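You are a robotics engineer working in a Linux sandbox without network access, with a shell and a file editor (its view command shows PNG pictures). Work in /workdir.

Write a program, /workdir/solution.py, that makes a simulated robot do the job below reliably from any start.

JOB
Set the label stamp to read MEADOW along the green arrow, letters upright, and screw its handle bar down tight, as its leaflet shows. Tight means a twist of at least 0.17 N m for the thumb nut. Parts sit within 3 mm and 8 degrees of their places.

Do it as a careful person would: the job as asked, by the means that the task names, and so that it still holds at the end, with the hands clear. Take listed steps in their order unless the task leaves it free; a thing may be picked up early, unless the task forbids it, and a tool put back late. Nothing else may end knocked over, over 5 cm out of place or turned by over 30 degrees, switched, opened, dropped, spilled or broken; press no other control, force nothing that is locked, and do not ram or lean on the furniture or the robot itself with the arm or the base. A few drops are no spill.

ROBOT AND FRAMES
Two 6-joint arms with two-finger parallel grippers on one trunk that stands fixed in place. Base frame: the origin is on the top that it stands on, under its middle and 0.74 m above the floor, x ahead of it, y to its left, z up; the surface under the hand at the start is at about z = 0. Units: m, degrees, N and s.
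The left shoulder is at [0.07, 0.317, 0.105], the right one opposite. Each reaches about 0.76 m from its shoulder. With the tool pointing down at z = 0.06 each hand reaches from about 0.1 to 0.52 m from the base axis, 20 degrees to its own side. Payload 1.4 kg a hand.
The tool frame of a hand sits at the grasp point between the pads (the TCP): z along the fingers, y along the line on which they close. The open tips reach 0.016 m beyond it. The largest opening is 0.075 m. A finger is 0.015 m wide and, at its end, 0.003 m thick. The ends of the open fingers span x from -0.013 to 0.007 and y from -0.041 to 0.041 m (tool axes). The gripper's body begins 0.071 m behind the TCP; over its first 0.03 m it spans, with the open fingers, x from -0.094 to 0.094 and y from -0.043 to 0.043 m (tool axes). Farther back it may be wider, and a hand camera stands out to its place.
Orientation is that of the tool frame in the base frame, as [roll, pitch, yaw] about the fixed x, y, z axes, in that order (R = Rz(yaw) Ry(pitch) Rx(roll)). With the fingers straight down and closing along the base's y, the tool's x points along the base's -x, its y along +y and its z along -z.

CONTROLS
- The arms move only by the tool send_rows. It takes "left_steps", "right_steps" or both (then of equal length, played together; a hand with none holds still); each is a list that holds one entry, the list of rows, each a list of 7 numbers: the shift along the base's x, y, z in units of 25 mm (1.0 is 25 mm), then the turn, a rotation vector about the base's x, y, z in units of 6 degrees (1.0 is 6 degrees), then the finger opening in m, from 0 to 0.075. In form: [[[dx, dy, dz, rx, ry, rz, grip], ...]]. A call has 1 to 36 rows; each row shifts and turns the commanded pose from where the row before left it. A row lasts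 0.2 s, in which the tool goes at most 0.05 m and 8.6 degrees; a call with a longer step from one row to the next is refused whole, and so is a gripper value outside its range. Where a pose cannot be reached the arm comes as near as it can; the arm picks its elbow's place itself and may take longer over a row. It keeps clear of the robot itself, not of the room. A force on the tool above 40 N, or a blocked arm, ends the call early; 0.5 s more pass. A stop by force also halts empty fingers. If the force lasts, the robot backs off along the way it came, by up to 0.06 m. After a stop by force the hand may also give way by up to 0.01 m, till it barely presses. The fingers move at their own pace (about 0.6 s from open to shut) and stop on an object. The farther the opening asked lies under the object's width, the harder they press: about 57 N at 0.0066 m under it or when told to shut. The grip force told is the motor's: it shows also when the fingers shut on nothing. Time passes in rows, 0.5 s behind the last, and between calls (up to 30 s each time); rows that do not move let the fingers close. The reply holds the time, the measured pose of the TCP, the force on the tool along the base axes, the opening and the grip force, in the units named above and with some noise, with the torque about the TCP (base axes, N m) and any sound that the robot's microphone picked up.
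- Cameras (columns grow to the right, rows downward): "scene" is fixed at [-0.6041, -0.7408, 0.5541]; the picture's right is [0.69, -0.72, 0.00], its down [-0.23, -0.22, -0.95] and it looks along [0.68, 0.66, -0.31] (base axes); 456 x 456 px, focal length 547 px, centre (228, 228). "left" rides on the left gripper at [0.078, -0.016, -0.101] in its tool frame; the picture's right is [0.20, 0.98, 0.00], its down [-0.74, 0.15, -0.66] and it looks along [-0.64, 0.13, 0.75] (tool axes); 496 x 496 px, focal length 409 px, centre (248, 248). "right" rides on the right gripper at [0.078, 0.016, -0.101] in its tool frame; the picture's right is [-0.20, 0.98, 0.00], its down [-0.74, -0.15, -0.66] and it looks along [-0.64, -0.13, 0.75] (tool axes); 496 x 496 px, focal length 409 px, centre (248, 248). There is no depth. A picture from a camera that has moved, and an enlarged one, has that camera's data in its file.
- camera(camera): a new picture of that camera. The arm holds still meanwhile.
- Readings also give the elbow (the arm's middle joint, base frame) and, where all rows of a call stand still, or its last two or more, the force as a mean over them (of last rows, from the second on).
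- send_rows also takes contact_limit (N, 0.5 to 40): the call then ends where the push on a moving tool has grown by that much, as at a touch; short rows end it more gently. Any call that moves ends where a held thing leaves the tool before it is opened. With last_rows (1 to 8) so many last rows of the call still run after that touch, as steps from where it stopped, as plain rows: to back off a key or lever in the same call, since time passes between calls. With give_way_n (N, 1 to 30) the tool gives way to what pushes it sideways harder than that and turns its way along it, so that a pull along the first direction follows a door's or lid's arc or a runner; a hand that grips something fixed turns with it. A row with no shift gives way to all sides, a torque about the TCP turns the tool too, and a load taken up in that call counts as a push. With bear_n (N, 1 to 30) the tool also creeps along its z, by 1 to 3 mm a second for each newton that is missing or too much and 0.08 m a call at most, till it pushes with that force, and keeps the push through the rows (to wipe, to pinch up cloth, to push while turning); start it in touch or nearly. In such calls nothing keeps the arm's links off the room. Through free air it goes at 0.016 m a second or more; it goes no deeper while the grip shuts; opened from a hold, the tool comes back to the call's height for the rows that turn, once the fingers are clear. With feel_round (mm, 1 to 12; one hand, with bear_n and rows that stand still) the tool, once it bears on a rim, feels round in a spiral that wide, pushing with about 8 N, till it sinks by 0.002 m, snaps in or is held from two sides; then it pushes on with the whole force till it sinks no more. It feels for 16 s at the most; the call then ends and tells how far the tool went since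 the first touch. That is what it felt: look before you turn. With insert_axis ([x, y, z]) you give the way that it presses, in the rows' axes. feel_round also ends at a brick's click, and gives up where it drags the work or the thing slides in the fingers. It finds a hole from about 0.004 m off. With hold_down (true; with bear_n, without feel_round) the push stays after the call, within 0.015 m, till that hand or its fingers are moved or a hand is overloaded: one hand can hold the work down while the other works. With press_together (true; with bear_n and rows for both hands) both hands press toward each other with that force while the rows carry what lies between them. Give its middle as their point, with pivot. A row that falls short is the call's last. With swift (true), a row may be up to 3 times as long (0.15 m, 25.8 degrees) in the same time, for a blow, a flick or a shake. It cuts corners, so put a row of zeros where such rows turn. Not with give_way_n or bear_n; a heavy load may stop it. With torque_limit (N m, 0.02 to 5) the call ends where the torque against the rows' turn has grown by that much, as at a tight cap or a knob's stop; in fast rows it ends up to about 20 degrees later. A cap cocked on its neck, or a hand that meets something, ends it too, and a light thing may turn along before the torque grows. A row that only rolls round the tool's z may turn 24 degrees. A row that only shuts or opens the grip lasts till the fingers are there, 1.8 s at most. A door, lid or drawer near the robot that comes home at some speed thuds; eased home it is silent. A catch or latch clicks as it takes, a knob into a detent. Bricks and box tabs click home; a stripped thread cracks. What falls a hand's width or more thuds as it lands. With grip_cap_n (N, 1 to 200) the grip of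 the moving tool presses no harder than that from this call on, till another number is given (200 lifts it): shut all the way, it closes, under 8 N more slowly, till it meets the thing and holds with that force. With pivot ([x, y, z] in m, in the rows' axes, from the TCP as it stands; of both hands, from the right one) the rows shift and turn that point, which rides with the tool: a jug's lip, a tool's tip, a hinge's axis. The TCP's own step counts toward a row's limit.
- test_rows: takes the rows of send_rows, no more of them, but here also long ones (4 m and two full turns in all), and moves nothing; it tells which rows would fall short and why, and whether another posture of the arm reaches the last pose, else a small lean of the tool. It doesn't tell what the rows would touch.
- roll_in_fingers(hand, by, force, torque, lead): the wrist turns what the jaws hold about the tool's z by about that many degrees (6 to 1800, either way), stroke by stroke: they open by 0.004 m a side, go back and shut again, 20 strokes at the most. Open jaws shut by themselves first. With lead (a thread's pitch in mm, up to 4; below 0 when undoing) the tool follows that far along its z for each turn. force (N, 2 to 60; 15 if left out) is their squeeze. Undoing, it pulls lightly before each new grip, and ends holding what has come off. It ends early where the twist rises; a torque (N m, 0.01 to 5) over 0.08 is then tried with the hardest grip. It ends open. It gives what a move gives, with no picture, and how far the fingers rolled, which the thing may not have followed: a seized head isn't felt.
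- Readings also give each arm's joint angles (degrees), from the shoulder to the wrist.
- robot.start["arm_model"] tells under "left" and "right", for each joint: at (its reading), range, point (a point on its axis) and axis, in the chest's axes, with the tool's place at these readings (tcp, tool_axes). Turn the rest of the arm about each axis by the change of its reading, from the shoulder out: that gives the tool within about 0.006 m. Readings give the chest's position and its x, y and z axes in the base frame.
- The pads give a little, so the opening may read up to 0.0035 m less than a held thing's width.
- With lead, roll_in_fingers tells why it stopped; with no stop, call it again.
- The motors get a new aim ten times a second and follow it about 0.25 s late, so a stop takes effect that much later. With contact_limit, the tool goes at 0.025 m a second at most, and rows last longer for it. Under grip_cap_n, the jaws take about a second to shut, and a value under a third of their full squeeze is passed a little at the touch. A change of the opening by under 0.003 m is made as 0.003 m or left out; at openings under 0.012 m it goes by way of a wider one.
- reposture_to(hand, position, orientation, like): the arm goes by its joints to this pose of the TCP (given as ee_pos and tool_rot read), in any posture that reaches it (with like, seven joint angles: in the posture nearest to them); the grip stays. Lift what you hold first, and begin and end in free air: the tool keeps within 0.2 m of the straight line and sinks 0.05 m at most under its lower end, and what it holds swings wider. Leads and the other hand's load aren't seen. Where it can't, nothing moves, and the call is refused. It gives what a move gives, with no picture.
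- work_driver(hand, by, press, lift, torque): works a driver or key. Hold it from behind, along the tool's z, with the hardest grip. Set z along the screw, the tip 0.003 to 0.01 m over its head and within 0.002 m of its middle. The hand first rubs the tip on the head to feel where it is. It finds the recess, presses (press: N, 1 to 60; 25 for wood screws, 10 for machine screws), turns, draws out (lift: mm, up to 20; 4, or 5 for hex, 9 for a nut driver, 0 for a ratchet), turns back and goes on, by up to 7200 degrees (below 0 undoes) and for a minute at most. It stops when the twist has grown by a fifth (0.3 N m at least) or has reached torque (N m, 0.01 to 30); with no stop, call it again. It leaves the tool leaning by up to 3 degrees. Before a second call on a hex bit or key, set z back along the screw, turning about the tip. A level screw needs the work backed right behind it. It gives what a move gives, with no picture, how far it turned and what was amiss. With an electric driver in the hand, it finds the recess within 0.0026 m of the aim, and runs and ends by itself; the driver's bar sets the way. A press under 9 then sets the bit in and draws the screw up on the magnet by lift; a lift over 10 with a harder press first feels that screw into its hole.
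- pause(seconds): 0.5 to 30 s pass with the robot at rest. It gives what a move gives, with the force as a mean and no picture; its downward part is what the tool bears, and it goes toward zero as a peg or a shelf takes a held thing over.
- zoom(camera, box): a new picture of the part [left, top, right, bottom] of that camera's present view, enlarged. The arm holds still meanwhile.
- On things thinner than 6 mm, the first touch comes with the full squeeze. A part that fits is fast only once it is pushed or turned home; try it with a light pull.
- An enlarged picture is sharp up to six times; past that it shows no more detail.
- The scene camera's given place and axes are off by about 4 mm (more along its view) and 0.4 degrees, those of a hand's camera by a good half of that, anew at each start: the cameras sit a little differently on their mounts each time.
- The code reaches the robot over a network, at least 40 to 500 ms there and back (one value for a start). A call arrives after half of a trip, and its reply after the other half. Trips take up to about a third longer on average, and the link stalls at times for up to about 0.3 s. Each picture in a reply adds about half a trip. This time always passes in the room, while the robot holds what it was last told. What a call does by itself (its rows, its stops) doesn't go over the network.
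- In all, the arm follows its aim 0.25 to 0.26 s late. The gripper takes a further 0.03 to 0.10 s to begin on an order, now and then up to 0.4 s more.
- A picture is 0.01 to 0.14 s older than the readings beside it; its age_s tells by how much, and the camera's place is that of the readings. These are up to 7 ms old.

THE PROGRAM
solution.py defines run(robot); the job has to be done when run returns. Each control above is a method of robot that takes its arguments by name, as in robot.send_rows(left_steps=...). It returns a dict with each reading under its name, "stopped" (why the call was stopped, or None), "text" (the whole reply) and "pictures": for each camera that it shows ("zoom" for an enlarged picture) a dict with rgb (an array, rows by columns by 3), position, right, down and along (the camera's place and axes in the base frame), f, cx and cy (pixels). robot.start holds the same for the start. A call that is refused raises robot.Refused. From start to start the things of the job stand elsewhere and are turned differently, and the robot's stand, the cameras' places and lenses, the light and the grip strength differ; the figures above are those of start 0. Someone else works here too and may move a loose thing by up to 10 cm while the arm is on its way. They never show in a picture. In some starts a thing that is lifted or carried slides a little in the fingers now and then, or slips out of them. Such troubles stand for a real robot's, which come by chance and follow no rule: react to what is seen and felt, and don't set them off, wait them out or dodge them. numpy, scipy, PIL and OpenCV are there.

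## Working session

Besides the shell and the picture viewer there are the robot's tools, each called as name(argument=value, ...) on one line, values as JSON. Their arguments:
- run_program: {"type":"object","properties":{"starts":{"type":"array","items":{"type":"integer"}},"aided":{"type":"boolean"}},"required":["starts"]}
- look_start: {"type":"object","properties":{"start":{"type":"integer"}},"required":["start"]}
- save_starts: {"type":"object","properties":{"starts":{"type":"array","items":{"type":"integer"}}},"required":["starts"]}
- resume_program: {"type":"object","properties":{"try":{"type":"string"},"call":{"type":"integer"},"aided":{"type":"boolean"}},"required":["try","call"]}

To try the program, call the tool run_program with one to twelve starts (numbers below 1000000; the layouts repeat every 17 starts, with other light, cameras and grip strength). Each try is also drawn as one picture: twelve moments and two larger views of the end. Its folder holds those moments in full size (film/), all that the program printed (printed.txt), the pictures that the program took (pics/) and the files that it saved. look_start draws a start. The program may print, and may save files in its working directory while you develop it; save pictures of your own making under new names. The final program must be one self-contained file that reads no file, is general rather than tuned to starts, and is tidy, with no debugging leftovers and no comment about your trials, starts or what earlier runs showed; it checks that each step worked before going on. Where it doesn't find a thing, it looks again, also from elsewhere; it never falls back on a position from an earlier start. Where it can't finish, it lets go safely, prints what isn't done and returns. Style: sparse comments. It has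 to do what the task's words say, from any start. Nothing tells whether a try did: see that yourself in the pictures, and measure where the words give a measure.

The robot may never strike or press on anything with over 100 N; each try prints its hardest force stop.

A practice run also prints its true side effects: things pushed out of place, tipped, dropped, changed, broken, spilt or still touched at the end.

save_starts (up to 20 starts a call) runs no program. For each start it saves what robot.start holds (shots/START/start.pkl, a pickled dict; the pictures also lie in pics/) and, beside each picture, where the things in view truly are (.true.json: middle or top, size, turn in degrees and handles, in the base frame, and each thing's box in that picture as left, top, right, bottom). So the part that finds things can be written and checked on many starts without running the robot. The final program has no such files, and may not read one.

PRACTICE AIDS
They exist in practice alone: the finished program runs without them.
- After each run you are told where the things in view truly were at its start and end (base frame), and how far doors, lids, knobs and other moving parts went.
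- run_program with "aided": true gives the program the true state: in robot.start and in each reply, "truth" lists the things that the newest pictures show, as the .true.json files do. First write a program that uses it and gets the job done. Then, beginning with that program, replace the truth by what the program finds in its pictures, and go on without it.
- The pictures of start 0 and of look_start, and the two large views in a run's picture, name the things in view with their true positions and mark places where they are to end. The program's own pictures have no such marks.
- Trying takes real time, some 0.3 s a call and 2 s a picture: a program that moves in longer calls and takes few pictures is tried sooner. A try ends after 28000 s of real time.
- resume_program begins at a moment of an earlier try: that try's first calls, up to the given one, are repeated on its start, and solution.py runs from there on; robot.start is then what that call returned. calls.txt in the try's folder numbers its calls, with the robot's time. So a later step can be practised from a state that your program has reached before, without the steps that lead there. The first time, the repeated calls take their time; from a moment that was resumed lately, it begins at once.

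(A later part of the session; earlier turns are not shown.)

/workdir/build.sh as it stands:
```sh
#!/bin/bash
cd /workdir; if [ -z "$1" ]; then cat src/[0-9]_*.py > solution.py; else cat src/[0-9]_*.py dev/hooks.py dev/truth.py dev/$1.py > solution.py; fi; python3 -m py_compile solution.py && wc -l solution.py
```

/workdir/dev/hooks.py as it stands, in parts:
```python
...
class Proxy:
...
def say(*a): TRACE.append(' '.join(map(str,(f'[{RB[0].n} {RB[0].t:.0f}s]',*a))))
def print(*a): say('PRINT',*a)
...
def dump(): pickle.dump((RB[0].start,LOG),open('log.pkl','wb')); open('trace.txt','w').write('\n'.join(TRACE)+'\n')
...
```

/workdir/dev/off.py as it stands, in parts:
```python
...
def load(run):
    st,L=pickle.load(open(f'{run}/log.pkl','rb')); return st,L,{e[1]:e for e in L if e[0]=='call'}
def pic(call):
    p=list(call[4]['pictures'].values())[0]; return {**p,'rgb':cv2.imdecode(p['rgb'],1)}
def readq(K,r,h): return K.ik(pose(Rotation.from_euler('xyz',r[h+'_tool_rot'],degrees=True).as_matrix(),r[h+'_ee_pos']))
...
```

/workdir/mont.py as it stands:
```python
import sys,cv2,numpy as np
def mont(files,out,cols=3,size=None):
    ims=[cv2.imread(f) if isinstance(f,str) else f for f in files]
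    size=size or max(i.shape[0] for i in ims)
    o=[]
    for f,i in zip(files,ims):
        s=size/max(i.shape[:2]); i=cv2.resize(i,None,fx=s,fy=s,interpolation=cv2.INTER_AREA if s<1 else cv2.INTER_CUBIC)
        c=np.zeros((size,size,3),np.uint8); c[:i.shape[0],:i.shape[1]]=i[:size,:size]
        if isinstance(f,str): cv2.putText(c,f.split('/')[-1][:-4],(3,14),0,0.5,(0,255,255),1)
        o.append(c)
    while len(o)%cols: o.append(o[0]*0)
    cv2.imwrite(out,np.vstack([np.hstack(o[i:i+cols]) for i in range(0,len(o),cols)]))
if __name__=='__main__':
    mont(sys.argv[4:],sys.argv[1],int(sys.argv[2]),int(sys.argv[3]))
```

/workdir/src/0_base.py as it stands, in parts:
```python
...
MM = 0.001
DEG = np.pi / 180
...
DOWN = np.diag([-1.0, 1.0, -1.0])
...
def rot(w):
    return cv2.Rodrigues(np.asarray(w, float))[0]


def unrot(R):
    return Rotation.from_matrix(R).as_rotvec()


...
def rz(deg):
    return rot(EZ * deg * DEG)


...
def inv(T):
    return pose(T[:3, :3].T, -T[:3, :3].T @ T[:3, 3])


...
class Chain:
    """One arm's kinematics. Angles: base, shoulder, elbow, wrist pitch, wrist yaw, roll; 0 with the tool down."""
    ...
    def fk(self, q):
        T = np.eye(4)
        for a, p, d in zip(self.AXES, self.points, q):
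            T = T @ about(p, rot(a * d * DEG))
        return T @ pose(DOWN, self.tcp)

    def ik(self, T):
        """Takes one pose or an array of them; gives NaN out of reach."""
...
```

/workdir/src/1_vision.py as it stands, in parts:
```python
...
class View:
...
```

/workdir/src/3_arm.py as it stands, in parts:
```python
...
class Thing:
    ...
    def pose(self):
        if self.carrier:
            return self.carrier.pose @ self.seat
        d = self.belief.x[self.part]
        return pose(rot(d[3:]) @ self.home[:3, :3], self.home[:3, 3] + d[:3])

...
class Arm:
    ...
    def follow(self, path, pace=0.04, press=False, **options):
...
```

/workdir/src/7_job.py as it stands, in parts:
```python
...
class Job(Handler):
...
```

```bash
cd /workdir/runs; ls 015_start5 | grep -v "^d0" ; T=$(find 015_start5 -name trace.txt); grep -v "noid\|sightfail.*n[0-9]\{1,2\}$" $T | cut -c1-150 | awk '/STEP set_letter letter M/{p=1} p' | head -120
```

```text
calls.txt
film
film.png
log.pkl
pics
printed.txt
solution.py
trace.txt
[42 118s] STEP set_letter letter M
[42 118s] PLAN letter M right at [0.39 0.1  0.02] up [ 0. -0.  1.] head -1 lean 20 goal 0.1s
[44 126s] see r letter M FAIL 0.95 n144 [-4.  -9.7  7.3 -0.7  0.4  0.5]
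[44 126s] see r letter M ok 0.95 n144 [-0.1 -0.2  7.5 -0.7  0.4  0. ]
[44 126s] ADOPT letter M True [0.39 0.11 0.02] [0. 0. 1.] 180
[46 129s] sightfail r letter M 0.63 n136
[46 129s] SETBACK the letter M is not where it was
[46 129s] PRINT Setback: the letter M is not where it was
[46 129s] STEP free_hands
[47 131s] STEP set_letter letter M
[48 131s] see r letter W ok 1.00 n123 [ 3.8  2.9 -5.1  0.6  0.2  0.1]
[49 131s] see r letter M FAIL 0.96 n127 [  0.4  -3.5   0.4 -11.7  -1.2  -0. ]
[49 131s] see r letter M ok 0.96 n127 [ 0.  0. -0. -0.  0.  0.]
[49 131s] ADOPT letter M True [0.39 0.1  0.02] [ 0.02 -0.2   0.98] 180
[49 131s] PLAN letter M right at [0.39 0.1  0.02] up [ 0.  -0.2  1. ] head -2 lean 9 goal 0.1s
[51 136s] sightfail r letter M 0.58 n126
[51 136s] SETBACK the letter M is not where it was
[51 136s] PRINT Setback: the letter M is not where it was
[51 136s] STEP free_hands
[52 138s] STEP set_letter letter M
[53 138s] see r letter W ok 1.00 n126 [-1.4 -0.1 -0.4  0.1  0.1 -0.4]
[54 138s] see r letter M ok 1.00 n141 [ 0.2  0.  -0.4  0.1 -0.6  0. ]
[54 138s] ADOPT letter M True [0.39 0.1  0.02] [0. 0. 1.] 180
[54 138s] PLAN letter M right at [0.39 0.1  0.02] up [0. 0. 1.] head 0 lean 20 goal 0.1s
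[56 143s] see r letter M FAIL 0.97 n144 [-4.  -6.2  1.1  0.1  0.   0.5]
[56 143s] see r letter M ok 0.97 n144 [-0.   0.   1.1  0.1  0.   0. ]
[56 143s] ADOPT letter M True [0.39 0.11 0.02] [0. 0. 1.] -180
[58 147s] see r letter M FAIL 0.90 n145 [ 3.4  6.3 -1.6  0.2 -0.2 -0.3]
[58 147s] see r letter M ok 0.90 n145 [ 0.   0.1 -1.6  0.2 -0.2 -0. ]
[58 147s] ADOPT letter M True [0.39 0.1  0.02] [0. 0. 1.] 180
[65 157s] settle 7 moves [-0.3 -1.4 13.   1.6 -1.1 -0.2] -> [-0.5 -1.   0.7 -0.   0.1  0.2]
[69 162s] hold letter M 0.99 w23.2 [ 2.1 -0.2  1.1] [-0.1  1.4 -0.1]
[72 169s] hold letter M 0.95 w23.2 [ 0.2  0.1 -0.3] [-0.3 -0.2 -0.2]
[72 169s] see r stamp frame ok 0.97 n168 [-0.6 -2.6  0.4 -0.4  0.1 -0.1]
[77 178s] settle 4 moves [ 0.9  1.6  0.2  0.8 -0.4 -0.1] -> [-0.4 -0.4 -4.9 -0.3  0.3 -0.1]
[79 178s] hold letter M 0.96 w23.2 [-0. -0.  0.] [0. 0. 0.]
[79 178s] see r stamp frame ok 0.98 n182 [-0.7 -0.4 -0.2 -0.1 -0.   0. ]
[83 184s] settle 4 moves [-0.8  0.2 -5.  -0.2  0.3 -0. ] -> [-0.8 -1.2 -5.3 -0.7  0.4 -0. ]
[85 184s] hold letter M 0.98 w23.2 [-0.  0.  0.] [0. 0. 0.]
[85 184s] see r stamp frame ok 0.98 n177 [ 0.2  0.9 -0.1  0.  -0.  -0.2]
[87 187s] settle 2 moves [ 0.2 -1.4 -5.4 -0.7  0.3 -0.1] -> [-0.3 -1.3 -5.5 -0.6  0.3 -0.1]
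[89 187s] hold letter M 0.98 w23.2 [ 0.  0. -0.] [ 0. -0.  0.]
[89 187s] see r stamp frame ok 0.98 n178 [-0.5 -0.4  0.  -0.1  0.   0.1]
[89 187s] settle 0 moves [-0.7 -0.8 -5.4 -0.6  0.4 -0. ] -> [-0.7 -0.8 -5.4 -0.6  0.4 -0. ]
[92 192s] hold letter M 0.86 w23.2 [-0.5 -0.1  0.7] [-0.  -0.2 -0. ]
[92 192s] push z -20.4 calls 3 None
[95 195s] see r stamp frame ok 0.96 n136 [-1.  -1.  -0.2 -0.   0.1  0.1]
[96 195s] offset letter M 0.99 n126 z-17.1 [-0.3  0.4 -1.   0.3 -0.6 -0.5]
[96 195s] STEP set_letter letter E
[96 195s] PLAN letter E left at [0.12 0.17 0.02] up [0. 0. 1.] head 178 lean 0 goal 0.1s
[100 216s] see l letter E ok 0.99 n134 [ 0.8  0.7  0.2 -0.  -0.1  2.2]
[102 218s] see l letter E ok 0.90 n135 [ 1.3 -0.1 -1.2 -0.4 -0.1  0.4]
[109 224s] settle 7 moves [-0.8 -2.7 -6.7 -1.  -0.   0.1] -> [-0.6 -2.5 -6.1 -0.9 -0.   0.1]
[113 228s] hold letter E 1.00 w23.2 [-0.1  1.1  0. ] [-2.9  0.8  0.6]
[116 235s] hold letter E 0.97 w23.2 [-0.5  0.2  0.5] [-0.4 -0.6 -0.6]
[116 235s] see l stamp frame ok 0.90 n218 [-1.3 -1.4  0.  -0.4  0.4  0.2]
[124 247s] settle 7 moves [  2.7  -6.1 -15.   -0.7  -1.7  -0.7] -> [  2.3  -6.2 -14.4  -0.3  -0.1  -0.5]
[126 247s] hold letter E 1.00 w23.2 [ 0.2 -0.2 -0.5] [ 0.6  0.3 -0.6]
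[126 247s] see l stamp frame ok 0.88 n216 [ 0.7  0.4 -0.5 -0.  -0.   0.2]
[133 258s] settle 7 moves [  2.9  -7.1 -15.4  -0.7  -0.7  -0.9] -> [  2.4  -6.3 -14.9  -0.1   0.   -0.4]
[135 258s] hold letter E 0.99 w23.2 [ 0.2 -0.1 -0.1] [0.7 1.  0.2]
[135 258s] see l stamp frame ok 0.90 n222 [ 0.3 -0.  -0.3 -0.1  0.   0.1]
[142 268s] settle 7 moves [  2.6  -6.9 -15.2  -1.1  -0.6  -0.1] -> [  2.3  -6.4 -15.1  -0.4  -0.1  -0.3]
[144 268s] hold letter E 1.00 w23.2 [ 0.2 -0.1 -0.2] [ 0.3  0.5 -0. ]
[144 268s] see l stamp frame ok 0.90 n220 [ 0.2  0.  -0.1 -0.1  0.   0.1]
[151 280s] settle 7 moves [  2.5  -6.9 -15.4  -0.9  -0.3  -0.3] -> [  2.2  -6.3 -15.2  -0.3   0.1  -0.3]
[153 280s] hold letter E 1.00 w23.2 [ 0.2 -0.1 -0.1] [0.3 0.8 0. ]
[153 280s] see l stamp frame ok 0.90 n220 [-0.  -0.  -0.2 -0.1  0.1  0.1]
[160 290s] settle 7 moves [  2.3  -6.7 -15.4  -1.1  -0.2  -0.2] -> [  2.1  -6.2 -15.2  -0.6   0.1  -0.3]
[162 290s] hold letter E 1.00 w23.2 [ 0.2 -0.1 -0.1] [ 0.3  0.6 -0.1]
[162 290s] see l stamp frame ok 0.89 n222 [-0.  -0.  -0.1 -0.1  0.   0. ]
[169 300s] settle 7 moves [  2.2  -6.5 -15.4  -1.2  -0.1  -0.3] -> [  2.   -5.8 -15.1  -0.3   0.3  -0.2]
[175 319s] hold letter E 0.76 w23.2 [ 7.2 -0.4 -8.3] [ 1.7 36.4 -0.5]
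[175 319s] push z -3.7 calls 6 None
[179 325s] hold letter E 0.98 w23.2 [ 0.4 -0.1 -0.6] [0.5 0.5 0.1]
[179 325s] see l stamp frame ok 0.96 n289 [ 1.2 -1.4 -0.4 -0.4 -0.1 -0. ]
[187 339s] settle 7 moves [  3.8  -5.9 -16.5  -0.2  -1.8   0.1] -> [  1.9   1.7 -14.3   1.5  -0.7   0.1]
[189 339s] hold letter E 0.94 w23.2 [ 0.6  0.  -1.4] [ 0.2  6.6 -0.1]
[189 339s] see l stamp frame ok 0.95 n294 [-0.3 -0.2 -0.8 -0.2  0.1  0.1]
[196 350s] settle 7 moves [  1.7  -1.3 -15.6  -4.9  -0.7   0.3] -> [ 4.1 -3.1 -4.1 -0.2 -1.2  0.4]
[198 350s] hold letter E 0.83 w23.2 [-0.5  0.1  0.6] [-0.3 -0.1  0.1]
[198 350s] see l stamp frame ok 0.96 n252 [-0.   0.2  0.3 -0.1 -0.1  0.1]
[205 360s] settle 7 moves [ 4.1 -2.2 -3.8 -0.1 -0.9  0.3] -> [ 3.6 -2.3 -6.9 -0.1 -0.8  0.3]
[207 360s] hold letter E 0.97 w23.2 [ 1.8 -0.1  1. ] [ 0.1 12.6 -0.1]
[207 360s] see l stamp frame ok 0.96 n254 [-0.   0.1  0.1 -0.1 -0.   0.1]
[214 371s] settle 7 moves [  3.8  -6.5  -5.2 -12.8  -0.8   0.4] -> [ 3.  -3.5 -5.8 -0.3 -0.9  0.7]
[216 371s] hold letter E 0.79 w23.2 [-1.2  0.7 -0.1] [-3.2 -7.2 -1.5]
[216 371s] see l stamp frame ok 0.85 n110 [ 0.3 -0.4 -0.5 -0.2 -0.  -0.1]
[223 382s] settle 7 moves [ 1.9 -1.  -7.5  6.9 -0.5 -3. ] -> [ 3.4 -2.8 -5.6 -0.3 -1.   0.6]
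[225 382s] hold letter E 0.86 w23.2 [ 0.4 -1.2 -0.5] [ 0.2  0.1 -0.1]
[225 382s] see l stamp frame ok 0.94 n192 [-0.2 -0.  -0.4 -0.1  0.1  0.1]
[232 393s] settle 7 moves [ 4.5 -3.3 -6.  -0.3 -1.1  0.7] -> [ 3.4 -3.  -6.7 -0.2 -0.9  0.7]
[238 411s] hold letter E 0.70 w23.2 [ 0.3 -3.2 -6.4] [ 2.  -1.8  0.4]
[238 411s] push z -1.0 calls 6 None
[242 417s] hold letter E 0.94 w23.2 [-1.9  4.3  2.3] [-1.9  0.2 -1.3]
[242 417s] see l stamp frame ok 0.93 n251 [ 0.9  0.3 -0.2 -0.2  0.  -0. ]
[250 430s] settle 7 moves [  1.5  -0.4 -16.5   0.5  -1.    1.2] -> [  1.4   5.3 -14.9   2.2  -0.    1. ]
[252 430s] hold letter E 0.87 w23.2 [ 4.  -0.9 -3.6] [ 2.8 17.6  2.4]
[252 430s] see l stamp frame ok 0.94 n158 [ 0.3 -0.3 -0.7 -0.2  0.3 -0.1]
[259 441s] settle 7 moves [  0.9  -5.6 -14.8 -15.3   1.7   4.4] -> [ -3.   -2.8 -12.9  -0.4  -0.2  -0. ]
[261 441s] hold letter E 0.77 w23.2 [-2.   0.9  2. ] [-2.7 -3.  -2.6]
[261 441s] see l stamp frame ok 0.86 n78 [ 1.1 -0.8 -0.4 -0.3  0.  -0.1]
[268 452s] settle 7 moves [ -4.2   0.1 -14.5   2.6  -1.4  -3.6] -> [ 5.8 -1.4 -7.8 -0.2 -1.3  0.7]
[270 452s] hold letter E 0.70 w23.2 [ 0.1  0.  -0.3] [-0.2 -0.4  0.2]
[270 452s] see l stamp frame ok 0.86 n72 [-0.6  0.9  0.1 -0.2  0.   0.1]
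[277 463s] settle 7 moves [ 6.6 -1.1 -7.7  0.2 -1.   0.8] -> [ 5.  -1.5 -7.  -0.3 -1.1  1. ]
[279 463s] hold letter E 0.64 w23.2 [ 0.1 -0.  -0.1] [ 0.1  0.3 -0.2]
[279 463s] see l stamp frame ok 0.85 n71 [ 0.4 -1.  -0.  -0.3  0.   0. ]
[286 474s] settle 7 moves [ 4.1 -2.1 -6.9 -0.7 -1.2  1. ] -> [ -0.8  -0.8 -10.9  -0.4  -0.    1. ]
[288 474s] hold letter E 0.68 w23.2 [ 0.7 -0.2 -1.2] [-1.4 -1.8  1.8]
[288 474s] see l stamp frame ok 0.73 n68 [-0.2  0.9  0.1  0.2 -0.   0. ]
[295 484s] settle 7 moves [ -0.4  -1.4 -10.8   1.6   1.8   0.6] -> [ 6.  -2.6 -5.4 -0.4 -1.1  1. ]
[301 503s] SETBACK cannot see how the letter E is held
[301 503s] holdfail [np.float64(0.24), np.float64(0.48), np.float64(0.51), np.float64(0.4), np.float64(0.52), np.float64(0.54)]
[301 503s] PRINT Setback: cannot see how the letter E is held
[301 503s] STEP free_hands
[302 505s] SETBACK nowhere to put the letter E
[302 505s] PRINT Setback: nowhere to put the letter E
[302 505s] STEP free_hands
[303 507s] SETBACK nowhere to put the letter E
```

```bash
cd /workdir; cat > dev/fol.py <<'E'
exec(open('/workdir/dev/off.py').read())
st,L,C=load('runs/'+sys.argv[1]); a,b=int(sys.argv[2]),int(sys.argv[3])
for e in L:
    if not a<=e[1]<=b: continue
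    if e[0]=='follow': print(e[1],e[2][0],'to',e[4].round(1),'err',(e[5]-e[4]).round(2),e[6],e[7])
    if e[0]=='inch': print(e[1],e[2][0],'inch',e[4].round(2),'got',e[5].round(2))
    if e[0]=='call' and e[2] in('send_rows','reposture_to'):
        x=[l for l in e[4]['text'].split('\n') if not l.startswith(('left','right','chest','t:'))]
        if x: print(e[1],e[2],x)
E
python3 dev/fol.py 015_start5 20 125 | cut -c1-220 | grep -v " r inch"
```

```text
Traceback (most recent call last):
  File "/workdir/dev/fol.py", line 4, in <module>
    if not a<=e[1]<=b: continue
           ^^^^^^^^^^
TypeError: '<=' not supported between instances of 'int' and 'str'
```

```bash
cd /workdir; sed -i "s/if not a<=e\[1\]<=b: continue/if e[0]=='mount' or not a<=e[1]<=b: continue/" dev/fol.py; python3 dev/fol.py 015_start5 1 120 | cut -c1-220 | grep -v " r inch"
```

```text
5 l to [ 50. -25.  25.  -5.  -0.   0.] err [-0.11 -0.55 -0.13 -0.12  0.1   0.01] (0.04,) {}
7 r to [ 45.  -0.  -2.  -5. -10.  55.] err [-0.23 -0.35  0.16 -0.03  0.3  -0.08] (0.04,) {}
14 r to [ 75.   0.  -2.  -5. -10.  55.] err [ 0.12  0.44  0.42 -0.24  0.16 -0.16] (0.04,) {}
19 r to [-50. -25.  25.  -5.  -0.  -0.] err [-0.33 -0.53 -0.24  0.17  0.13  0.33] (0.04,) {}
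20 l to [-15. -25.  25.  -5.  10. -55.] err [ 0.02  0.53 -0.01 -0.16 -0.16  0.24] (0.04,) {}
23 l to [ -15.   20.  -28.   -5.    8. -105.] err [-0.01 -0.04  0.5   0.07  0.06  0.26] (0.04,) {}
25 l to [ -30.   20.  -28.   -5.    8. -105.] err [ 0.03 -0.08  0.38 -0.04 -0.26  0.02] (0.04,) {}
27 l to [-75.  20. -28.  -5.  10. -55.] err [ 0.07 -0.25  0.23 -0.02 -0.28 -0.34] (0.04,) {}
30 l to [-45. -12.  10.  -5.  10. -55.] err [-0.06 -0.56 -0.11  0.04  0.15  0.18] (0.04,) {}
32 l to [-60.   0.  -2.  -5.  10. -55.] err [ 0.16  0.5  -0.01  0.13 -0.17  0.08] (0.04,) {}
34 l to [-45.   0.  -2.  -5.  10. -55.] err [-0.36 -0.18 -0.    0.09  0.23  0.1 ] (0.04,) {}
36 l to [ 50. -25.  25.  -5.  -0.  -0.] err [-0.19 -0.47 -0.11  0.18  0.07 -0.31] (0.04,) {}
37 r to [ 60.  20. -28.  -5. -10.  55.] err [ 0.   -0.18  0.11 -0.55  0.07 -0.1 ] (0.04,) {}
39 r to [ 60.   0.  -2.  -5. -10.  55.] err [ 0.18 -0.19  0.28  0.14  0.01 -0.08] (0.04,) {}
41 r to [60.  0. -2. -5. -0.  0.] err [ 0.07  0.38 -0.12  0.04  0.    0.03] (0.04,) {}
43 r to [ 53.4  60.9 -68.5  -7.6 -13.4 -54.7] err [ 0.05  0.11  2.7  -5.07  0.26 -0.28] (0.04,) {}
45 r to [ 53.6  58.4 -55.8 -19.  -13.6 -54.3] err [-0.03 -0.45 -0.4  -0.67 -0.77  0.13] (0.012,) {}
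50 r to [ 47.7  51.5 -49.9 -19.8   3.9 -51.3] err [-0.02  0.82 -0.59  0.19 -0.84  0.12] (0.04,) {}
55 r to [ 53.7  60.5 -68.1  -8.6 -13.2 -54.5] err [ 0.34 -0.99  1.93 -5.2   1.11 -0.03] (0.04,) {}
57 r to [ 53.5  59.1 -56.6 -18.3 -13.3 -54. ] err [ 0.15  1.1   1.04 -0.29 -0.06  0.14] (0.012,) {}
67 r to [ 53.7  59.7 -63.7 -11.3 -13.4 -54.4] err [-0.02  0.05 -1.08 -0.77 -0.01  0.08] (0.012,) {}
70 r to [ 59.   34.8 -23.5 -33.5  12.8  26. ] err [ 0.    0.92 -0.16  0.58 -0.14 -0.01] (0.04,) {}
73 r to [ 59.1  34.9 -19.7 -37.6  12.7  25.4] err [ 0.02  0.73 -0.16  0.35 -0.08  0.02] (0.008,) {}
90 r to [ 59.2  35.9 -14.3 -43.7  12.8  25.4] err [ 0.   -0.12 -1.23  1.36  0.07 -0.12] (0.004,) {'press': True}
94 r to [ 59.1  35.  -21.6 -36.   12.6  25.3] err [-0.01  0.33 -0.11  0.11 -0.03  0.08] (0.012,) {}
97 r to [-50. -25.  25.  -5.  -0.   0.] err [-0.19 -0.8  -0.1   0.3   0.12  0.19] (0.04,) {}
99 l to [ -79.8  -32.    47.8  -15.7    0.7 -100.1] err [ 0.24 -0.43 -0.01  0.21 -0.04 -0.38] (0.04,) {}
101 l to [-80.1 -30.2  56.1 -25.7   0.7 -99.1] err [ 0.13  0.3  -1.58  2.43  0.07 -0.22] (0.012,) {}
103 l inch [-0.4  -0.06  1.59 -2.5  -0.12  0.52] got [-0.13 -0.05  0.06 -0.22  0.06  0.23]
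104 l inch [-0.27 -0.01  1.53 -2.28 -0.18  0.29] got [-0.03 -0.05  0.05  0.    0.   -0.07]
105 l inch [-0.24  0.04  1.48 -2.28 -0.18  0.35] got [ 0.    0.01  0.02 -0.03  0.    0.  ]
106 l inch [-0.24  0.04  1.46 -2.26 -0.18  0.35] got [-0.01  0.09 -0.02  0.02  0.02  0.01]
107 l inch [-0.23 -0.06  1.48 -2.28 -0.2   0.34] got [ 0.08  0.01 -0.02  0.03 -0.1  -0.08]
108 l inch [-0.3  -0.07  1.5  -2.31 -0.11  0.42] got [ 0.01 -0.02  0.03 -0.01  0.   -0.01]
109 l inch [-0.3  -0.05  1.47 -2.29 -0.11  0.43] got [ 0.01 -0.02  0.03 -0.01  0.   -0.01]
111 l to [-80.2 -30.9  48.3 -16.3   0.8 -98.9] err [ 0.66  0.03 -0.76  1.34  0.01 -0.45] (0.012,) {}
114 l to [-44.   19.2  -1.2 -15.7  -2.7 -44.4] err [ 0.97  0.36 -0.93  1.98 -0.73 -0.63] (0.04,) {}
117 l to [-44.1  20.1   1.5 -18.4  -2.5 -44.7] err [ 0.87  0.3  -2.44  3.78 -0.62 -0.22] (0.008,) {}
118 l inch [-0.9  -1.12  3.37 -4.93  0.66  0.22] got [-0.41 -1.59  1.99 -1.83  0.56  0.23]
119 l inch [-0.53  0.48  1.37 -3.11  0.15 -0.02] got [-0.06  0.02  0.05 -0.06  0.28 -0.02]
120 l inch [-0.47  0.47  1.32 -3.05 -0.14  0.  ] got [-0.01  0.02 -0.   -0.02 -0.    0.01]
```

```bash
cd /workdir; python3 - <<'E'
exec(open('/workdir/dev/off.py').read())
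st,L,C=load('runs/015_start5')
print(C[99][4]['text']); print([k for k in C[99][4]])
for n in (43,55): print([l for l in C[n][4]['text'].split('\n') if l.startswith('right')])
K=Chain(st,'left')
# integrate commanded pose
for h in ('left','right'):
  T=None;K=Chain(st,h)
  for n,e in C.items():
    if e[2]=='reposture_to' and e[3]['hand']==h: T=pose(Rotation.from_euler('xyz',e[3]['orientation'],degrees=True).as_matrix(),e[3]['position'])
    if e[2]=='send_rows' and h+'_steps' in e[3] and T is not None:
        Q=[]
        for r in e[3][h+'_steps'][0]:
            T=pose(rot(np.array(r[3:6])*6*DEG)@T[:3,:3],T[:3,3]+np.array(r[:3])*.025); Q.append(K.ik(T))
        if n in(36,43,45,55,98,99,101,103,111,114): print(h,n,len(Q),'aim',Q[-1].round(1),'got',readq(K,e[4],h).round(1),e[4][h+'_joint angles'],'dp',((np.array(e[4][h+'_ee_pos'])-T[:3,3])/MM).round(1)); 
        if n in (98,99): print(np.array(Q)[::4].round())
E
```

```text
t: 216.1
left_ee_pos: [0.1299, 0.1716, 0.0813]
left_tool_rot: [180.0, -0.7, 0.0]
left_contact_force: [0.3, 0.9, 1.6]
left_wrist_torque: [-0.04, -0.02, -0.02]
left_grip_width: 0.0418
left_grasp_force: 0.1
left_joint angles: [79.5, -32.5, 0.0, 137.7, 74.6, 90.7, -100.5]
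left_elbow: [0.0381, 0.4199, 0.3279]
right_ee_pos: [0.1428, -0.3987, 0.1628]
right_tool_rot: [179.9, 5.3, 130.0]
right_contact_force: [0.4, 0.9, 0.6]
right_wrist_torque: [-0.02, -0.03, 0.0]
right_grip_width: 0.0403
right_grasp_force: 0.1
right_joint angles: [-50.2, -25.6, 0.0, 114.9, 85.3, 89.9, -0.2]
right_elbow: [-0.0, -0.2281, 0.3431]
left joints allow a turn about the tool's z of: [10.0, -250.0]
chest position: [0.0001, 0.0001, 0.1052]
chest axes: [[1.0, 0.0, 0.0], [0.0, 1.0, 0.0], [0.0, 0.0, 1.0]]
['stopped', 'text', 't', 'left_ee_pos', 'left_tool_rot', 'left_contact_force', 'left_wrist_torque', 'left_grip_width', 'left_grasp_force', 'left_joint angles', 'left_elbow', 'right_ee_pos', 'right_tool_rot', 'right_contact_force', 'right_wrist_torque', 'right_grip_width', 'right_grasp_force', 'right_joint angles', 'right_elbow', "left joints allow a turn about the tool's z of", 'chest position', 'chest axes', 'truth', 'pictures']
['right_ee_pos: [0.3836, 0.1318, 0.0733]', 'right_tool_rot: [172.5, 20.5, 175.1]', 'right_contact_force: [-0.4, -1.5, -2.0]', 'right_wrist_torque: [0.19, -0.1, 0.0]', 'right_grip_width: 0.0418', 'right_grasp_force: 0.1', 'right_joint angles: [53.4, 61.1, 0.0, 24.0, 77.4, 103.1, 55.0]', 'right_elbow: [0.21, -0.098, 0.2332]', "right joints allow a turn about the tool's z of: [60.0, 0.0]"]
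['right_ee_pos: [0.38, 0.1416, 0.0896]', 'right_tool_rot: [169.5, 21.3, 175.4]', 'right_contact_force: [-4.6, -6.5, -3.7]', 'right_wrist_torque: [0.22, -0.09, -0.01]', 'right_grip_width: 0.0418', 'right_grasp_force: 0.0', 'right_joint angles: [54.1, 60.0, 0.0, 22.7, 76.8, 102.2, 54.5]', 'right_elbow: [0.206, -0.099, 0.237]', "right joints allow a turn about the tool's z of: [60.0, 0.0]"]
left 36 30 aim [ 50. -25.  25.  -5.  -0.  -0.] got [ 49.8 -25.5  24.9  -4.8   0.1  -0.3] [-49.8, -25.4, 0.0, 114.8, 85.2, 90.1, -0.3] dp [-0.6 -0.7  1.4]
left 98 36 aim [-60.2   1.1  -3.2  -5.6  -0.8 -85.8] got [-60.    0.5  -2.3  -5.3  -1.3 -83.9] [59.9, 0.5, 0.0, 87.6, 84.9, 88.7, -84.0] dp [-3.5  5.6 -1.7]
[[ 50. -21.  20.  -4.   0.  -0.]
 [ 50.  -8.   6.  -6.  -1.  -0.]
 [ 45.   1.  -3.  -6.  -1.  -4.]
 [ 34.   1.  -3.  -6.  -1. -13.]
 [ 20.   1.  -3.  -6.  -1. -24.]
 [  4.   1.  -3.  -6.  -1. -36.]
 [-13.   1.  -3.  -6.  -1. -49.]
 [-31.   1.  -3.  -6.  -1. -63.]
 [-48.   1.  -3.  -6.  -1. -76.]]
left 99 21 aim [ -79.8  -32.    47.8  -15.7    0.7 -100.1] got [ -79.5  -32.4   47.8  -15.5    0.7 -100.5] [79.5, -32.5, 0.0, 137.7, 74.6, 90.7, -100.5] dp [0.3 0.6 0.9]
[[ -64.    1.   -3.   -6.   -1.  -89.]
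 [ -78.    1.   -3.   -6.   -1.  -99.]
 [ -80.  -14.   15.   -6.    1. -101.]
 [ -80.  -27.   31.   -6.    2. -101.]
 [ -80.  -33.   45.  -13.    2.  -99.]
 [ -80.  -32.   48.  -16.    1. -100.]]
left 101 9 aim [-80.1 -30.2  56.1 -25.7   0.7 -99.1] got [-80.  -29.9  54.5 -23.3   0.7 -99.3] [80.0, -30.0, 0.0, 144.5, 66.8, 90.7, -99.2] dp [0.1 2.5 6.2]
left 103 4 aim [-80.4 -30.   56.  -25.8   0.6 -98.7] got [-80.1 -30.   54.6 -23.5   0.8 -99.1] [80.1, -30.0, 0.0, 144.6, 66.6, 90.7, -99.2] dp [0.6 2.6 6.1]
left 111 8 aim [-80.2 -30.9  48.3 -16.3   0.8 -98.9] got [-79.5 -30.9  47.6 -15.    0.8 -99.3] [79.6, -30.9, 0.0, 137.5, 75.1, 90.8, -99.3] dp [1.1 2.6 3.3]
left 114 26 aim [-44.   19.2  -1.2 -15.7  -2.7 -44.4] got [-43.   19.6  -2.1 -13.8  -3.4 -45. ] [43.0, 19.6, 0.0, 87.8, 76.2, 86.6, -45.0] dp [-0.6  5.5  2.7]
right 43 19 aim [ 53.4  60.9 -68.5  -7.6 -13.4 -54.7] got [ 53.4  61.  -65.8 -12.7 -13.1 -54.9] [53.4, 61.1, 0.0, 24.0, 77.4, 103.1, 55.0] dp [  7.4  12.2 -10.3]
right 45 12 aim [ 53.6  58.4 -55.8 -19.  -13.6 -54.3] got [ 53.6  57.9 -56.2 -19.6 -14.3 -54.2] [53.6, 57.9, 0.0, 33.8, 70.3, 104.3, 54.2] dp [4.7 2.  6.8]
right 55 15 aim [ 53.7  60.5 -68.1  -8.6 -13.2 -54.5] got [ 54.1  59.5 -66.2 -13.8 -12.1 -54.5] [54.1, 60.0, 0.0, 22.7, 76.8, 102.2, 54.5] dp [ 4.8 17.6  4. ]
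```

```bash
cd /workdir; cat > dev/x7.py <<'E'
def run(robot):
    robot=Proxy(robot); job=Job(robot); arm=job.arms[0]; K=arm.chain
    def test(Q):
        rows=[];A=K.fk(arm.aim)
        for q in Q:
            B=K.fk(q); rows.append(np.r_[(B-A)[:3,3]/.025,unrot(B[:3,:3]@A[:3,:3].T)/DEG/6,.042].tolist()); A=B
        try: r=robot.test_rows(left_steps=[rows]); return r['text'],list(r)
        except robot.Refused as e: return str(e),None
    try:
        arm.opening=.042
        arm.follow([np.array([-60,-20,30,-15,0,-60.])])
        q1=np.array([-80.1,-30.2,56.1,-25.7,.7,-99.1])
        say(test(np.linspace(arm.aim,q1,8)[1:]))
        for roll in (-99,-60,0,60,99):
            for base in (-80,-30):
                Q=[np.array([base,-20,30,-15,0,roll])]+[np.r_[K.ik(pose(rz(base)@DOWN,K.base+rz(base)@[r,0,.03]))[:5],roll] for r in np.arange(.28,.129,-.01)]
                Q=[(arm.aim+Q[0])/2]+Q
                say(roll,base,test(Q)[0])
        for sh in (30,60):
            say(sh,test([np.array([-30,sh/2,-sh/2,-10,0,0])]+[np.array([-30,sh,e,-8,0,0]) for e in range(-45,-76,-3)])[0])
    except Exception: say(traceback.format_exc())
    dump()
E
./build.sh x7; python3 - <<'E'
exec(open('/workdir/dev/off.py').read())
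st,L,C=load('runs/015_start5')
K={h:Chain(st,h) for h in('left','right')}
M={h:inv(K[h].fk(readq(K[h],st,h)))@View(st['pictures'][h]).told for h in K}
last=st; D=[]
for n,e in C.items():
    if 'left_ee_pos' in e[4]: last=e[4]
    if e[2]=='camera':
        h=e[3]['camera']; p=pic(e); q=K[h].ik(View(p).told@inv(M[h])); d=q-readq(K[h],last,h); D.append(d)
        if abs(d).max()>.3: print(n,h,d.round(2))
print(np.median(np.abs(D),0),p['position'],p['right'],[k for k in p])
print(st['arm_model']['left']['range'],K['left'].points,K['left'].tcp)
E
```

```text
1842 solution.py
21 left [ 0.28  0.04 -0.06 -0.1   0.01 -0.36]
24 left [ 0.11  0.29 -0.41  0.05  0.01 -0.15]
26 left [ 0.15  0.31 -0.52  0.16 -0.03 -0.22]
28 left [ 0.25 -0.06  0.11 -0.12 -0.01 -0.35]
31 left [ 0.42 -0.06  0.05 -0.11 -0.05 -0.46]
33 left [ 0.31  0.06 -0.06 -0.09  0.03 -0.37]
35 left [ 0.3   0.07 -0.09 -0.03  0.04 -0.33]
44 right [ 0.02 -0.6  -0.14 -0.6  -0.02  0.04]
46 right [-0.01 -0.33  0.7  -0.29 -0.07  0.05]
48 right [ 0.01 -0.24  0.53 -0.32 -0.    0.02]
51 right [-0.02 -0.24  0.47 -0.22  0.06  0.02]
100 left [ 0.68  0.14 -0.1  -0.14  0.03 -0.72]
102 left [ 0.64  0.1   0.01 -0.33  0.05 -0.62]
112 left [ 0.6   0.2  -0.06 -0.1   0.05 -0.63]
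152 left [ 0.25  0.01 -0.01 -0.01  0.02 -0.36]
161 left [ 0.24  0.07 -0.12  0.05  0.03 -0.31]
188 left [ 0.28  0.27 -0.06 -0.07 -0.05 -0.34]
206 left [ 0.29  0.26  0.   -0.05 -0.11 -0.4 ]
224 left [ 0.29  0.31 -0.12  0.07 -0.09 -0.42]
237 left [ 0.24  0.31 -0.09 -0.04 -0.09 -0.33]
251 left [ 0.23  0.23  0.01 -0.09 -0.01 -0.33]
260 left [ 0.21  0.29 -0.08 -0.02 -0.06 -0.33]
269 left [ 0.18  0.42 -0.1   0.   -0.09 -0.45]
278 left [ 0.24  0.34 -0.11  0.11 -0.08 -0.44]
[0.17 0.07 0.07 0.07 0.04 0.21] [0.29 0.22 0.03] [ 0.96  0.05 -0.29] ['position', 'right', 'down', 'along', 'f', 'cx', 'cy', 'age_s', 'rgb']
[[-148.0, 173.0], [-88.0, 118.0], [0.0, 0.0], [2.0, 175.0], [-88.0, 88.0], [2.0, 178.0], [-118.0, 118.0]] [[0.06 0.3  0.06]
 [0.08 0.3  0.11]
 [0.08 0.3  0.37]
 [0.33 0.3  0.43]
 [0.33 0.3  0.36]
 [0.33 0.3  0.36]] [0.28 0.3  0.19]
```

run_program(starts=[5], aided=true)

```text
start 5: the program ran to its end; ended at 8 s after 15 calls; force stops 0; side effects: none; picture: runs/016_start5/film.png
truly, at the start (base frame, m): letter block middle [0.389, 0.112, 0.017], turned -179.0 degrees; letter block middle [0.125, 0.169, 0.017], turned 179.0 degrees; letter block middle [0.177, 0.073, 0.017], turned 81.0 degrees; letter block middle [0.404, 0.003, 0.017], turned 74.0 degrees; letter block middle [0.376, 0.389, 0.017], turned 3.0 degrees; letter block middle [0.394, 0.046, 0.017], turned 97.0 degrees; handle bar middle [0.302, -0.242, 0.032], turned 100.0 degrees; thumb nut middle [0.229, -0.208, 0.007], turned -63.0 degrees; thumb nut middle [0.224, 0.135, 0.007], turned -151.0 degrees; letter holder middle [0.287, 0.305, 0.009], turned -90.0 degrees; stamp frame middle [0.302, 0.06, 0.044], turned -90.0 degrees; stamp leaflet middle [0.56, 0.014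, 0.133], turned -89.0 degrees
truly, at the end (base frame, m): letter block middle [0.389, 0.112, 0.017], turned -179.0 degrees; letter block middle [0.125, 0.169, 0.017], turned 179.0 degrees; letter block middle [0.177, 0.073, 0.017], turned 81.0 degrees; letter block middle [0.404, 0.003, 0.017], turned 74.0 degrees; letter block middle [0.376, 0.389, 0.017], turned 3.0 degrees; letter block middle [0.394, 0.046, 0.017], turned 97.0 degrees; handle bar middle [0.302, -0.242, 0.032], turned 100.0 degrees; thumb nut middle [0.229, -0.208, 0.007], turned -63.0 degrees; thumb nut middle [0.224, 0.135, 0.007], turned -151.0 degrees; stamp frame middle [0.302, 0.06, 0.044], turned -90.0 degrees; letter holder middle [0.287, 0.305, 0.009], turned -90.0 degrees; stamp leaflet middle [0.56, 0.014, 0.133], turned -89.0 degrees
```

```bash
cd /workdir; cut -c1-700 runs/016_start5/trace.txt
```

```text
[3 6s] ('every row is in reach', ['stopped', 'text', 'every row is in reach', 'truth', 'pictures'])
[4 6s] -99 -80 every row is in reach
[5 6s] -99 -30 every row is in reach
[6 6s] -60 -80 every row is in reach
[7 6s] -60 -30 every row is in reach
[8 6s] 0 -80 left hand would fall short: row 16, 17, 18 (row 16: the arm would meet the robot's body; short by 0.01 m and 0.0 degrees; no clear posture reaches the last pose from here; it does with the tool turned by [15.0, 3.0, 0.0] degrees about the base axes)
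[9 6s] 0 -30 left hand would fall short: row 16, 17, 18 (row 16: the arm would meet the robot's body; short by 0.011 m and 0.0 degrees; no clear posture reaches the last pose from here; it does with the tool turned by [14.0, 4.0, 0.0] degrees about the base axes)
[10 6s] 60 -80 left hand would fall short: row 3, 4, 5, 6, 7, 8, 9, 10, 11, 12, 13, 14, 15, 16, 17, 18 (row 3: the arm would meet the robot's body; short by 0.028 m and 1.0 degrees; another posture of the arm reaches the last pose)
[11 6s] 60 -30 every row is in reach
[12 6s] 99 -80 left hand would fall short: row 3, 4, 5, 6, 7, 8, 9, 10, 11, 12, 13, 14, 15, 16 (row 3: the arm would meet the robot's body; short by 0.124 m and 4.0 degrees; another posture of the arm reaches the last pose)
[13 6s] 99 -30 every row is in reach
[14 6s] 30 every row is in reach
[15 6s] 60 every row is in reach
```

```bash
cd /workdir; cat > dev/aims.py <<'E'
exec(open('/workdir/dev/off.py').read())
st,L,C=load('runs/'+sys.argv[1]); h=sys.argv[2]; want=set()
for a in sys.argv[3:]:
    a=[int(x) for x in a.split('-')]; want|=set(range(a[0],a[-1]+1))
T=None;K=Chain(st,h)
for n,e in C.items():
    if e[2]=='reposture_to' and e[3]['hand']==h:
        T=pose(Rotation.from_euler('xyz',e[3]['orientation'],degrees=True).as_matrix(),e[3]['position'])
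        if n in want: print(n,'reposture')
    if e[2]=='send_rows' and h+'_steps' in e[3] and T is not None:
        for r in e[3][h+'_steps'][0]: T=pose(rot(np.array(r[3:6])*6*DEG)@T[:3,:3],T[:3,3]+np.array(r[:3])*.025)
        r=e[4]; q=readq(K,r,h)
        if n in want: print(n,f"{r['t']:.1f}",len(e[3][h+'_steps'][0]),'q',q.round(1),'q-aim',(q-K.ik(T)).round(1),'dp',((np.array(r[h+'_ee_pos'])-T[:3,3])/MM).round(1),'F',r[h+'_contact_force'],r[h+'_wrist_torque'],r[h+'_grip_width'],r['stopped'] or '')
E
python3 dev/aims.py 015_start5 left 99-120 304-308
```

```text
99 216.1 21 q [ -79.5  -32.4   47.8  -15.5    0.7 -100.5] q-aim [ 0.2 -0.4 -0.   0.2 -0.  -0.4] dp [0.3 0.6 0.9] F [0.3, 0.9, 1.6] [-0.04, -0.02, -0.02] 0.0418 
101 218.1 9 q [-80.  -29.9  54.5 -23.3   0.7 -99.3] q-aim [ 0.1  0.3 -1.6  2.4  0.1 -0.2] dp [0.1 2.5 6.2] F [1.8, 0.5, 0.8] [0.06, 0.01, -0.04] 0.0418 
103 219.3 4 q [-80.1 -30.   54.6 -23.5   0.8 -99.1] q-aim [ 0.3  0.1 -1.4  2.3  0.2 -0.3] dp [0.6 2.6 6.1] F [0.8, -0.9, 1.2] [0.01, 0.03, -0.07] 0.0418 
104 220.1 4 q [-80.2 -30.   54.6 -23.5   0.8 -99.1] q-aim [ 0.3  0.  -1.5  2.5  0.2 -0.5] dp [0.9 2.7 6.7] F [0.9, -0.6, 0.6] [0.08, -0.02, -0.02] 0.0418 
105 220.9 4 q [-80.2 -30.   54.7 -23.5   0.8 -99.1] q-aim [ 0.4  0.  -1.6  2.6  0.3 -0.6] dp [1.4 2.6 7.2] F [0.7, 0.0, 0.9] [0.02, -0.02, -0.06] 0.0418 
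106 221.8 4 q [-80.2 -29.9  54.6 -23.5   0.8 -99.1] q-aim [ 0.5  0.1 -1.7  2.6  0.4 -0.7] dp [1.8 2.7 7.3] F [0.5, 0.4, 1.1] [0.04, 0.01, -0.06] 0.0418 
107 222.6 4 q [-80.1 -29.9  54.6 -23.5   0.7 -99.2] q-aim [ 0.6  0.1 -1.7  2.7  0.4 -0.8] dp [2.  2.8 7.4] F [0.7, 0.7, 1.1] [0.04, 0.0, -0.04] 0.0418 
108 223.4 4 q [-80.1 -30.   54.6 -23.5   0.7 -99.2] q-aim [ 0.6  0.1 -1.7  2.6  0.4 -0.8] dp [2.  2.9 7.2] F [0.5, 0.6, 0.9] [0.03, 0.02, -0.04] 0.0418 
109 224.2 4 q [-80.1 -30.   54.7 -23.5   0.7 -99.2] q-aim [ 0.6  0.1 -1.6  2.6  0.4 -0.8] dp [2.  3.  7.1] F [1.1, 0.4, 1.4] [0.01, 0.03, -0.01] 0.0418 
110 226.0 2 q [-80.3 -29.8  54.7 -23.8   0.8 -98.8] q-aim [ 0.4  0.2 -1.6  2.3  0.5 -0.4] dp [1.9 2.2 6.7] F [1.0, -0.5, 2.3] [0.03, -0.02, -0.02] 0.0232 
111 228.3 8 q [-79.5 -30.9  47.6 -15.    0.8 -99.3] q-aim [ 0.7  0.  -0.8  1.3  0.  -0.5] dp [1.1 2.6 3.3] F [-1.5, 0.1, -0.6] [-0.03, 0.0, 0.02] 0.0232 
114 234.6 26 q [-43.   19.6  -2.1 -13.8  -3.4 -45. ] q-aim [ 1.   0.4 -0.9  2.  -0.7 -0.6] dp [-0.6  5.5  2.7] F [-0.4, -0.1, -0.9] [-0.01, 0.01, 0.03] 0.0232 
117 237.4 8 q [-43.2  20.4  -0.9 -14.6  -3.1 -44.9] q-aim [ 0.9  0.3 -2.4  3.8 -0.6 -0.2] dp [-1.3  5.4 10. ] F [0.8, -1.6, 6.8] [-0.05, -0.02, 0.01] 0.0232 
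118 238.8 4 q [-43.6  18.8   1.1 -16.5  -2.6 -44.7] q-aim [ 0.8 -0.4 -1.7  3.5  0.1 -0.4] dp [-1.2  8.4 10.7] F [0.4, -0.3, 5.6] [0.05, 0.0, -0.02] 0.0232 
119 240.2 4 q [-43.7  18.8   1.1 -16.5  -2.3 -44.7] q-aim [ 0.8 -0.5 -1.6  3.5  0.3 -0.4] dp [-0.8  8.8 11.1] F [-1.8, -0.1, 6.8] [0.0, -0.01, 0.01] 0.0232 
120 241.7 4 q [-43.7  18.8   1.1 -16.5  -2.3 -44.7] q-aim [ 0.8 -0.6 -1.6  3.5  0.4 -0.4] dp [-0.7  8.7 11.7] F [-0.7, -0.2, 7.4] [0.05, -0.04, 0.03] 0.0232 
305 510.1 2 q [-16.    2.7  41.7 -63.2 -60.8 -61.5] q-aim [ 1.2 -2.8 -6.3  9.9 -1.   0.8] dp [ 9.7  1.2 35. ] F [-0.6, -0.2, 25.4] [3.49, 0.33, 0.26] 0.0403 
306 512.5 9 q [-15.4   0.8  34.4 -49.7 -61.1 -65.4] q-aim [ 0.5  1.6 -2.5  5.1 -0.2 -3.9] dp [-0.3  3.   1.3] F [-0.6, -0.2, -0.1] [0.02, -0.05, 0.02] 0.0403 
307 520.4 36 q [51.5 -4.   1.5 -3.5 -0.3 -0.7] q-aim [ 1.   1.7 -2.7  1.2 -1.3 -2. ] dp [2.4 5.4 4.8] F [0.6, 0.7, 3.1] [0.06, 0.0, -0.04] 0.0403 
308 522.8 9 q [ 52.4 -24.6  24.1  -4.7  -0.5  -0.5] q-aim [ 2.4  0.4 -0.9  0.3 -0.5 -0.5] dp [-2.   4.2  2.7] F [-0.3, -0.5, -0.9] [0.06, 0.01, 0.04] 0.0403 
```

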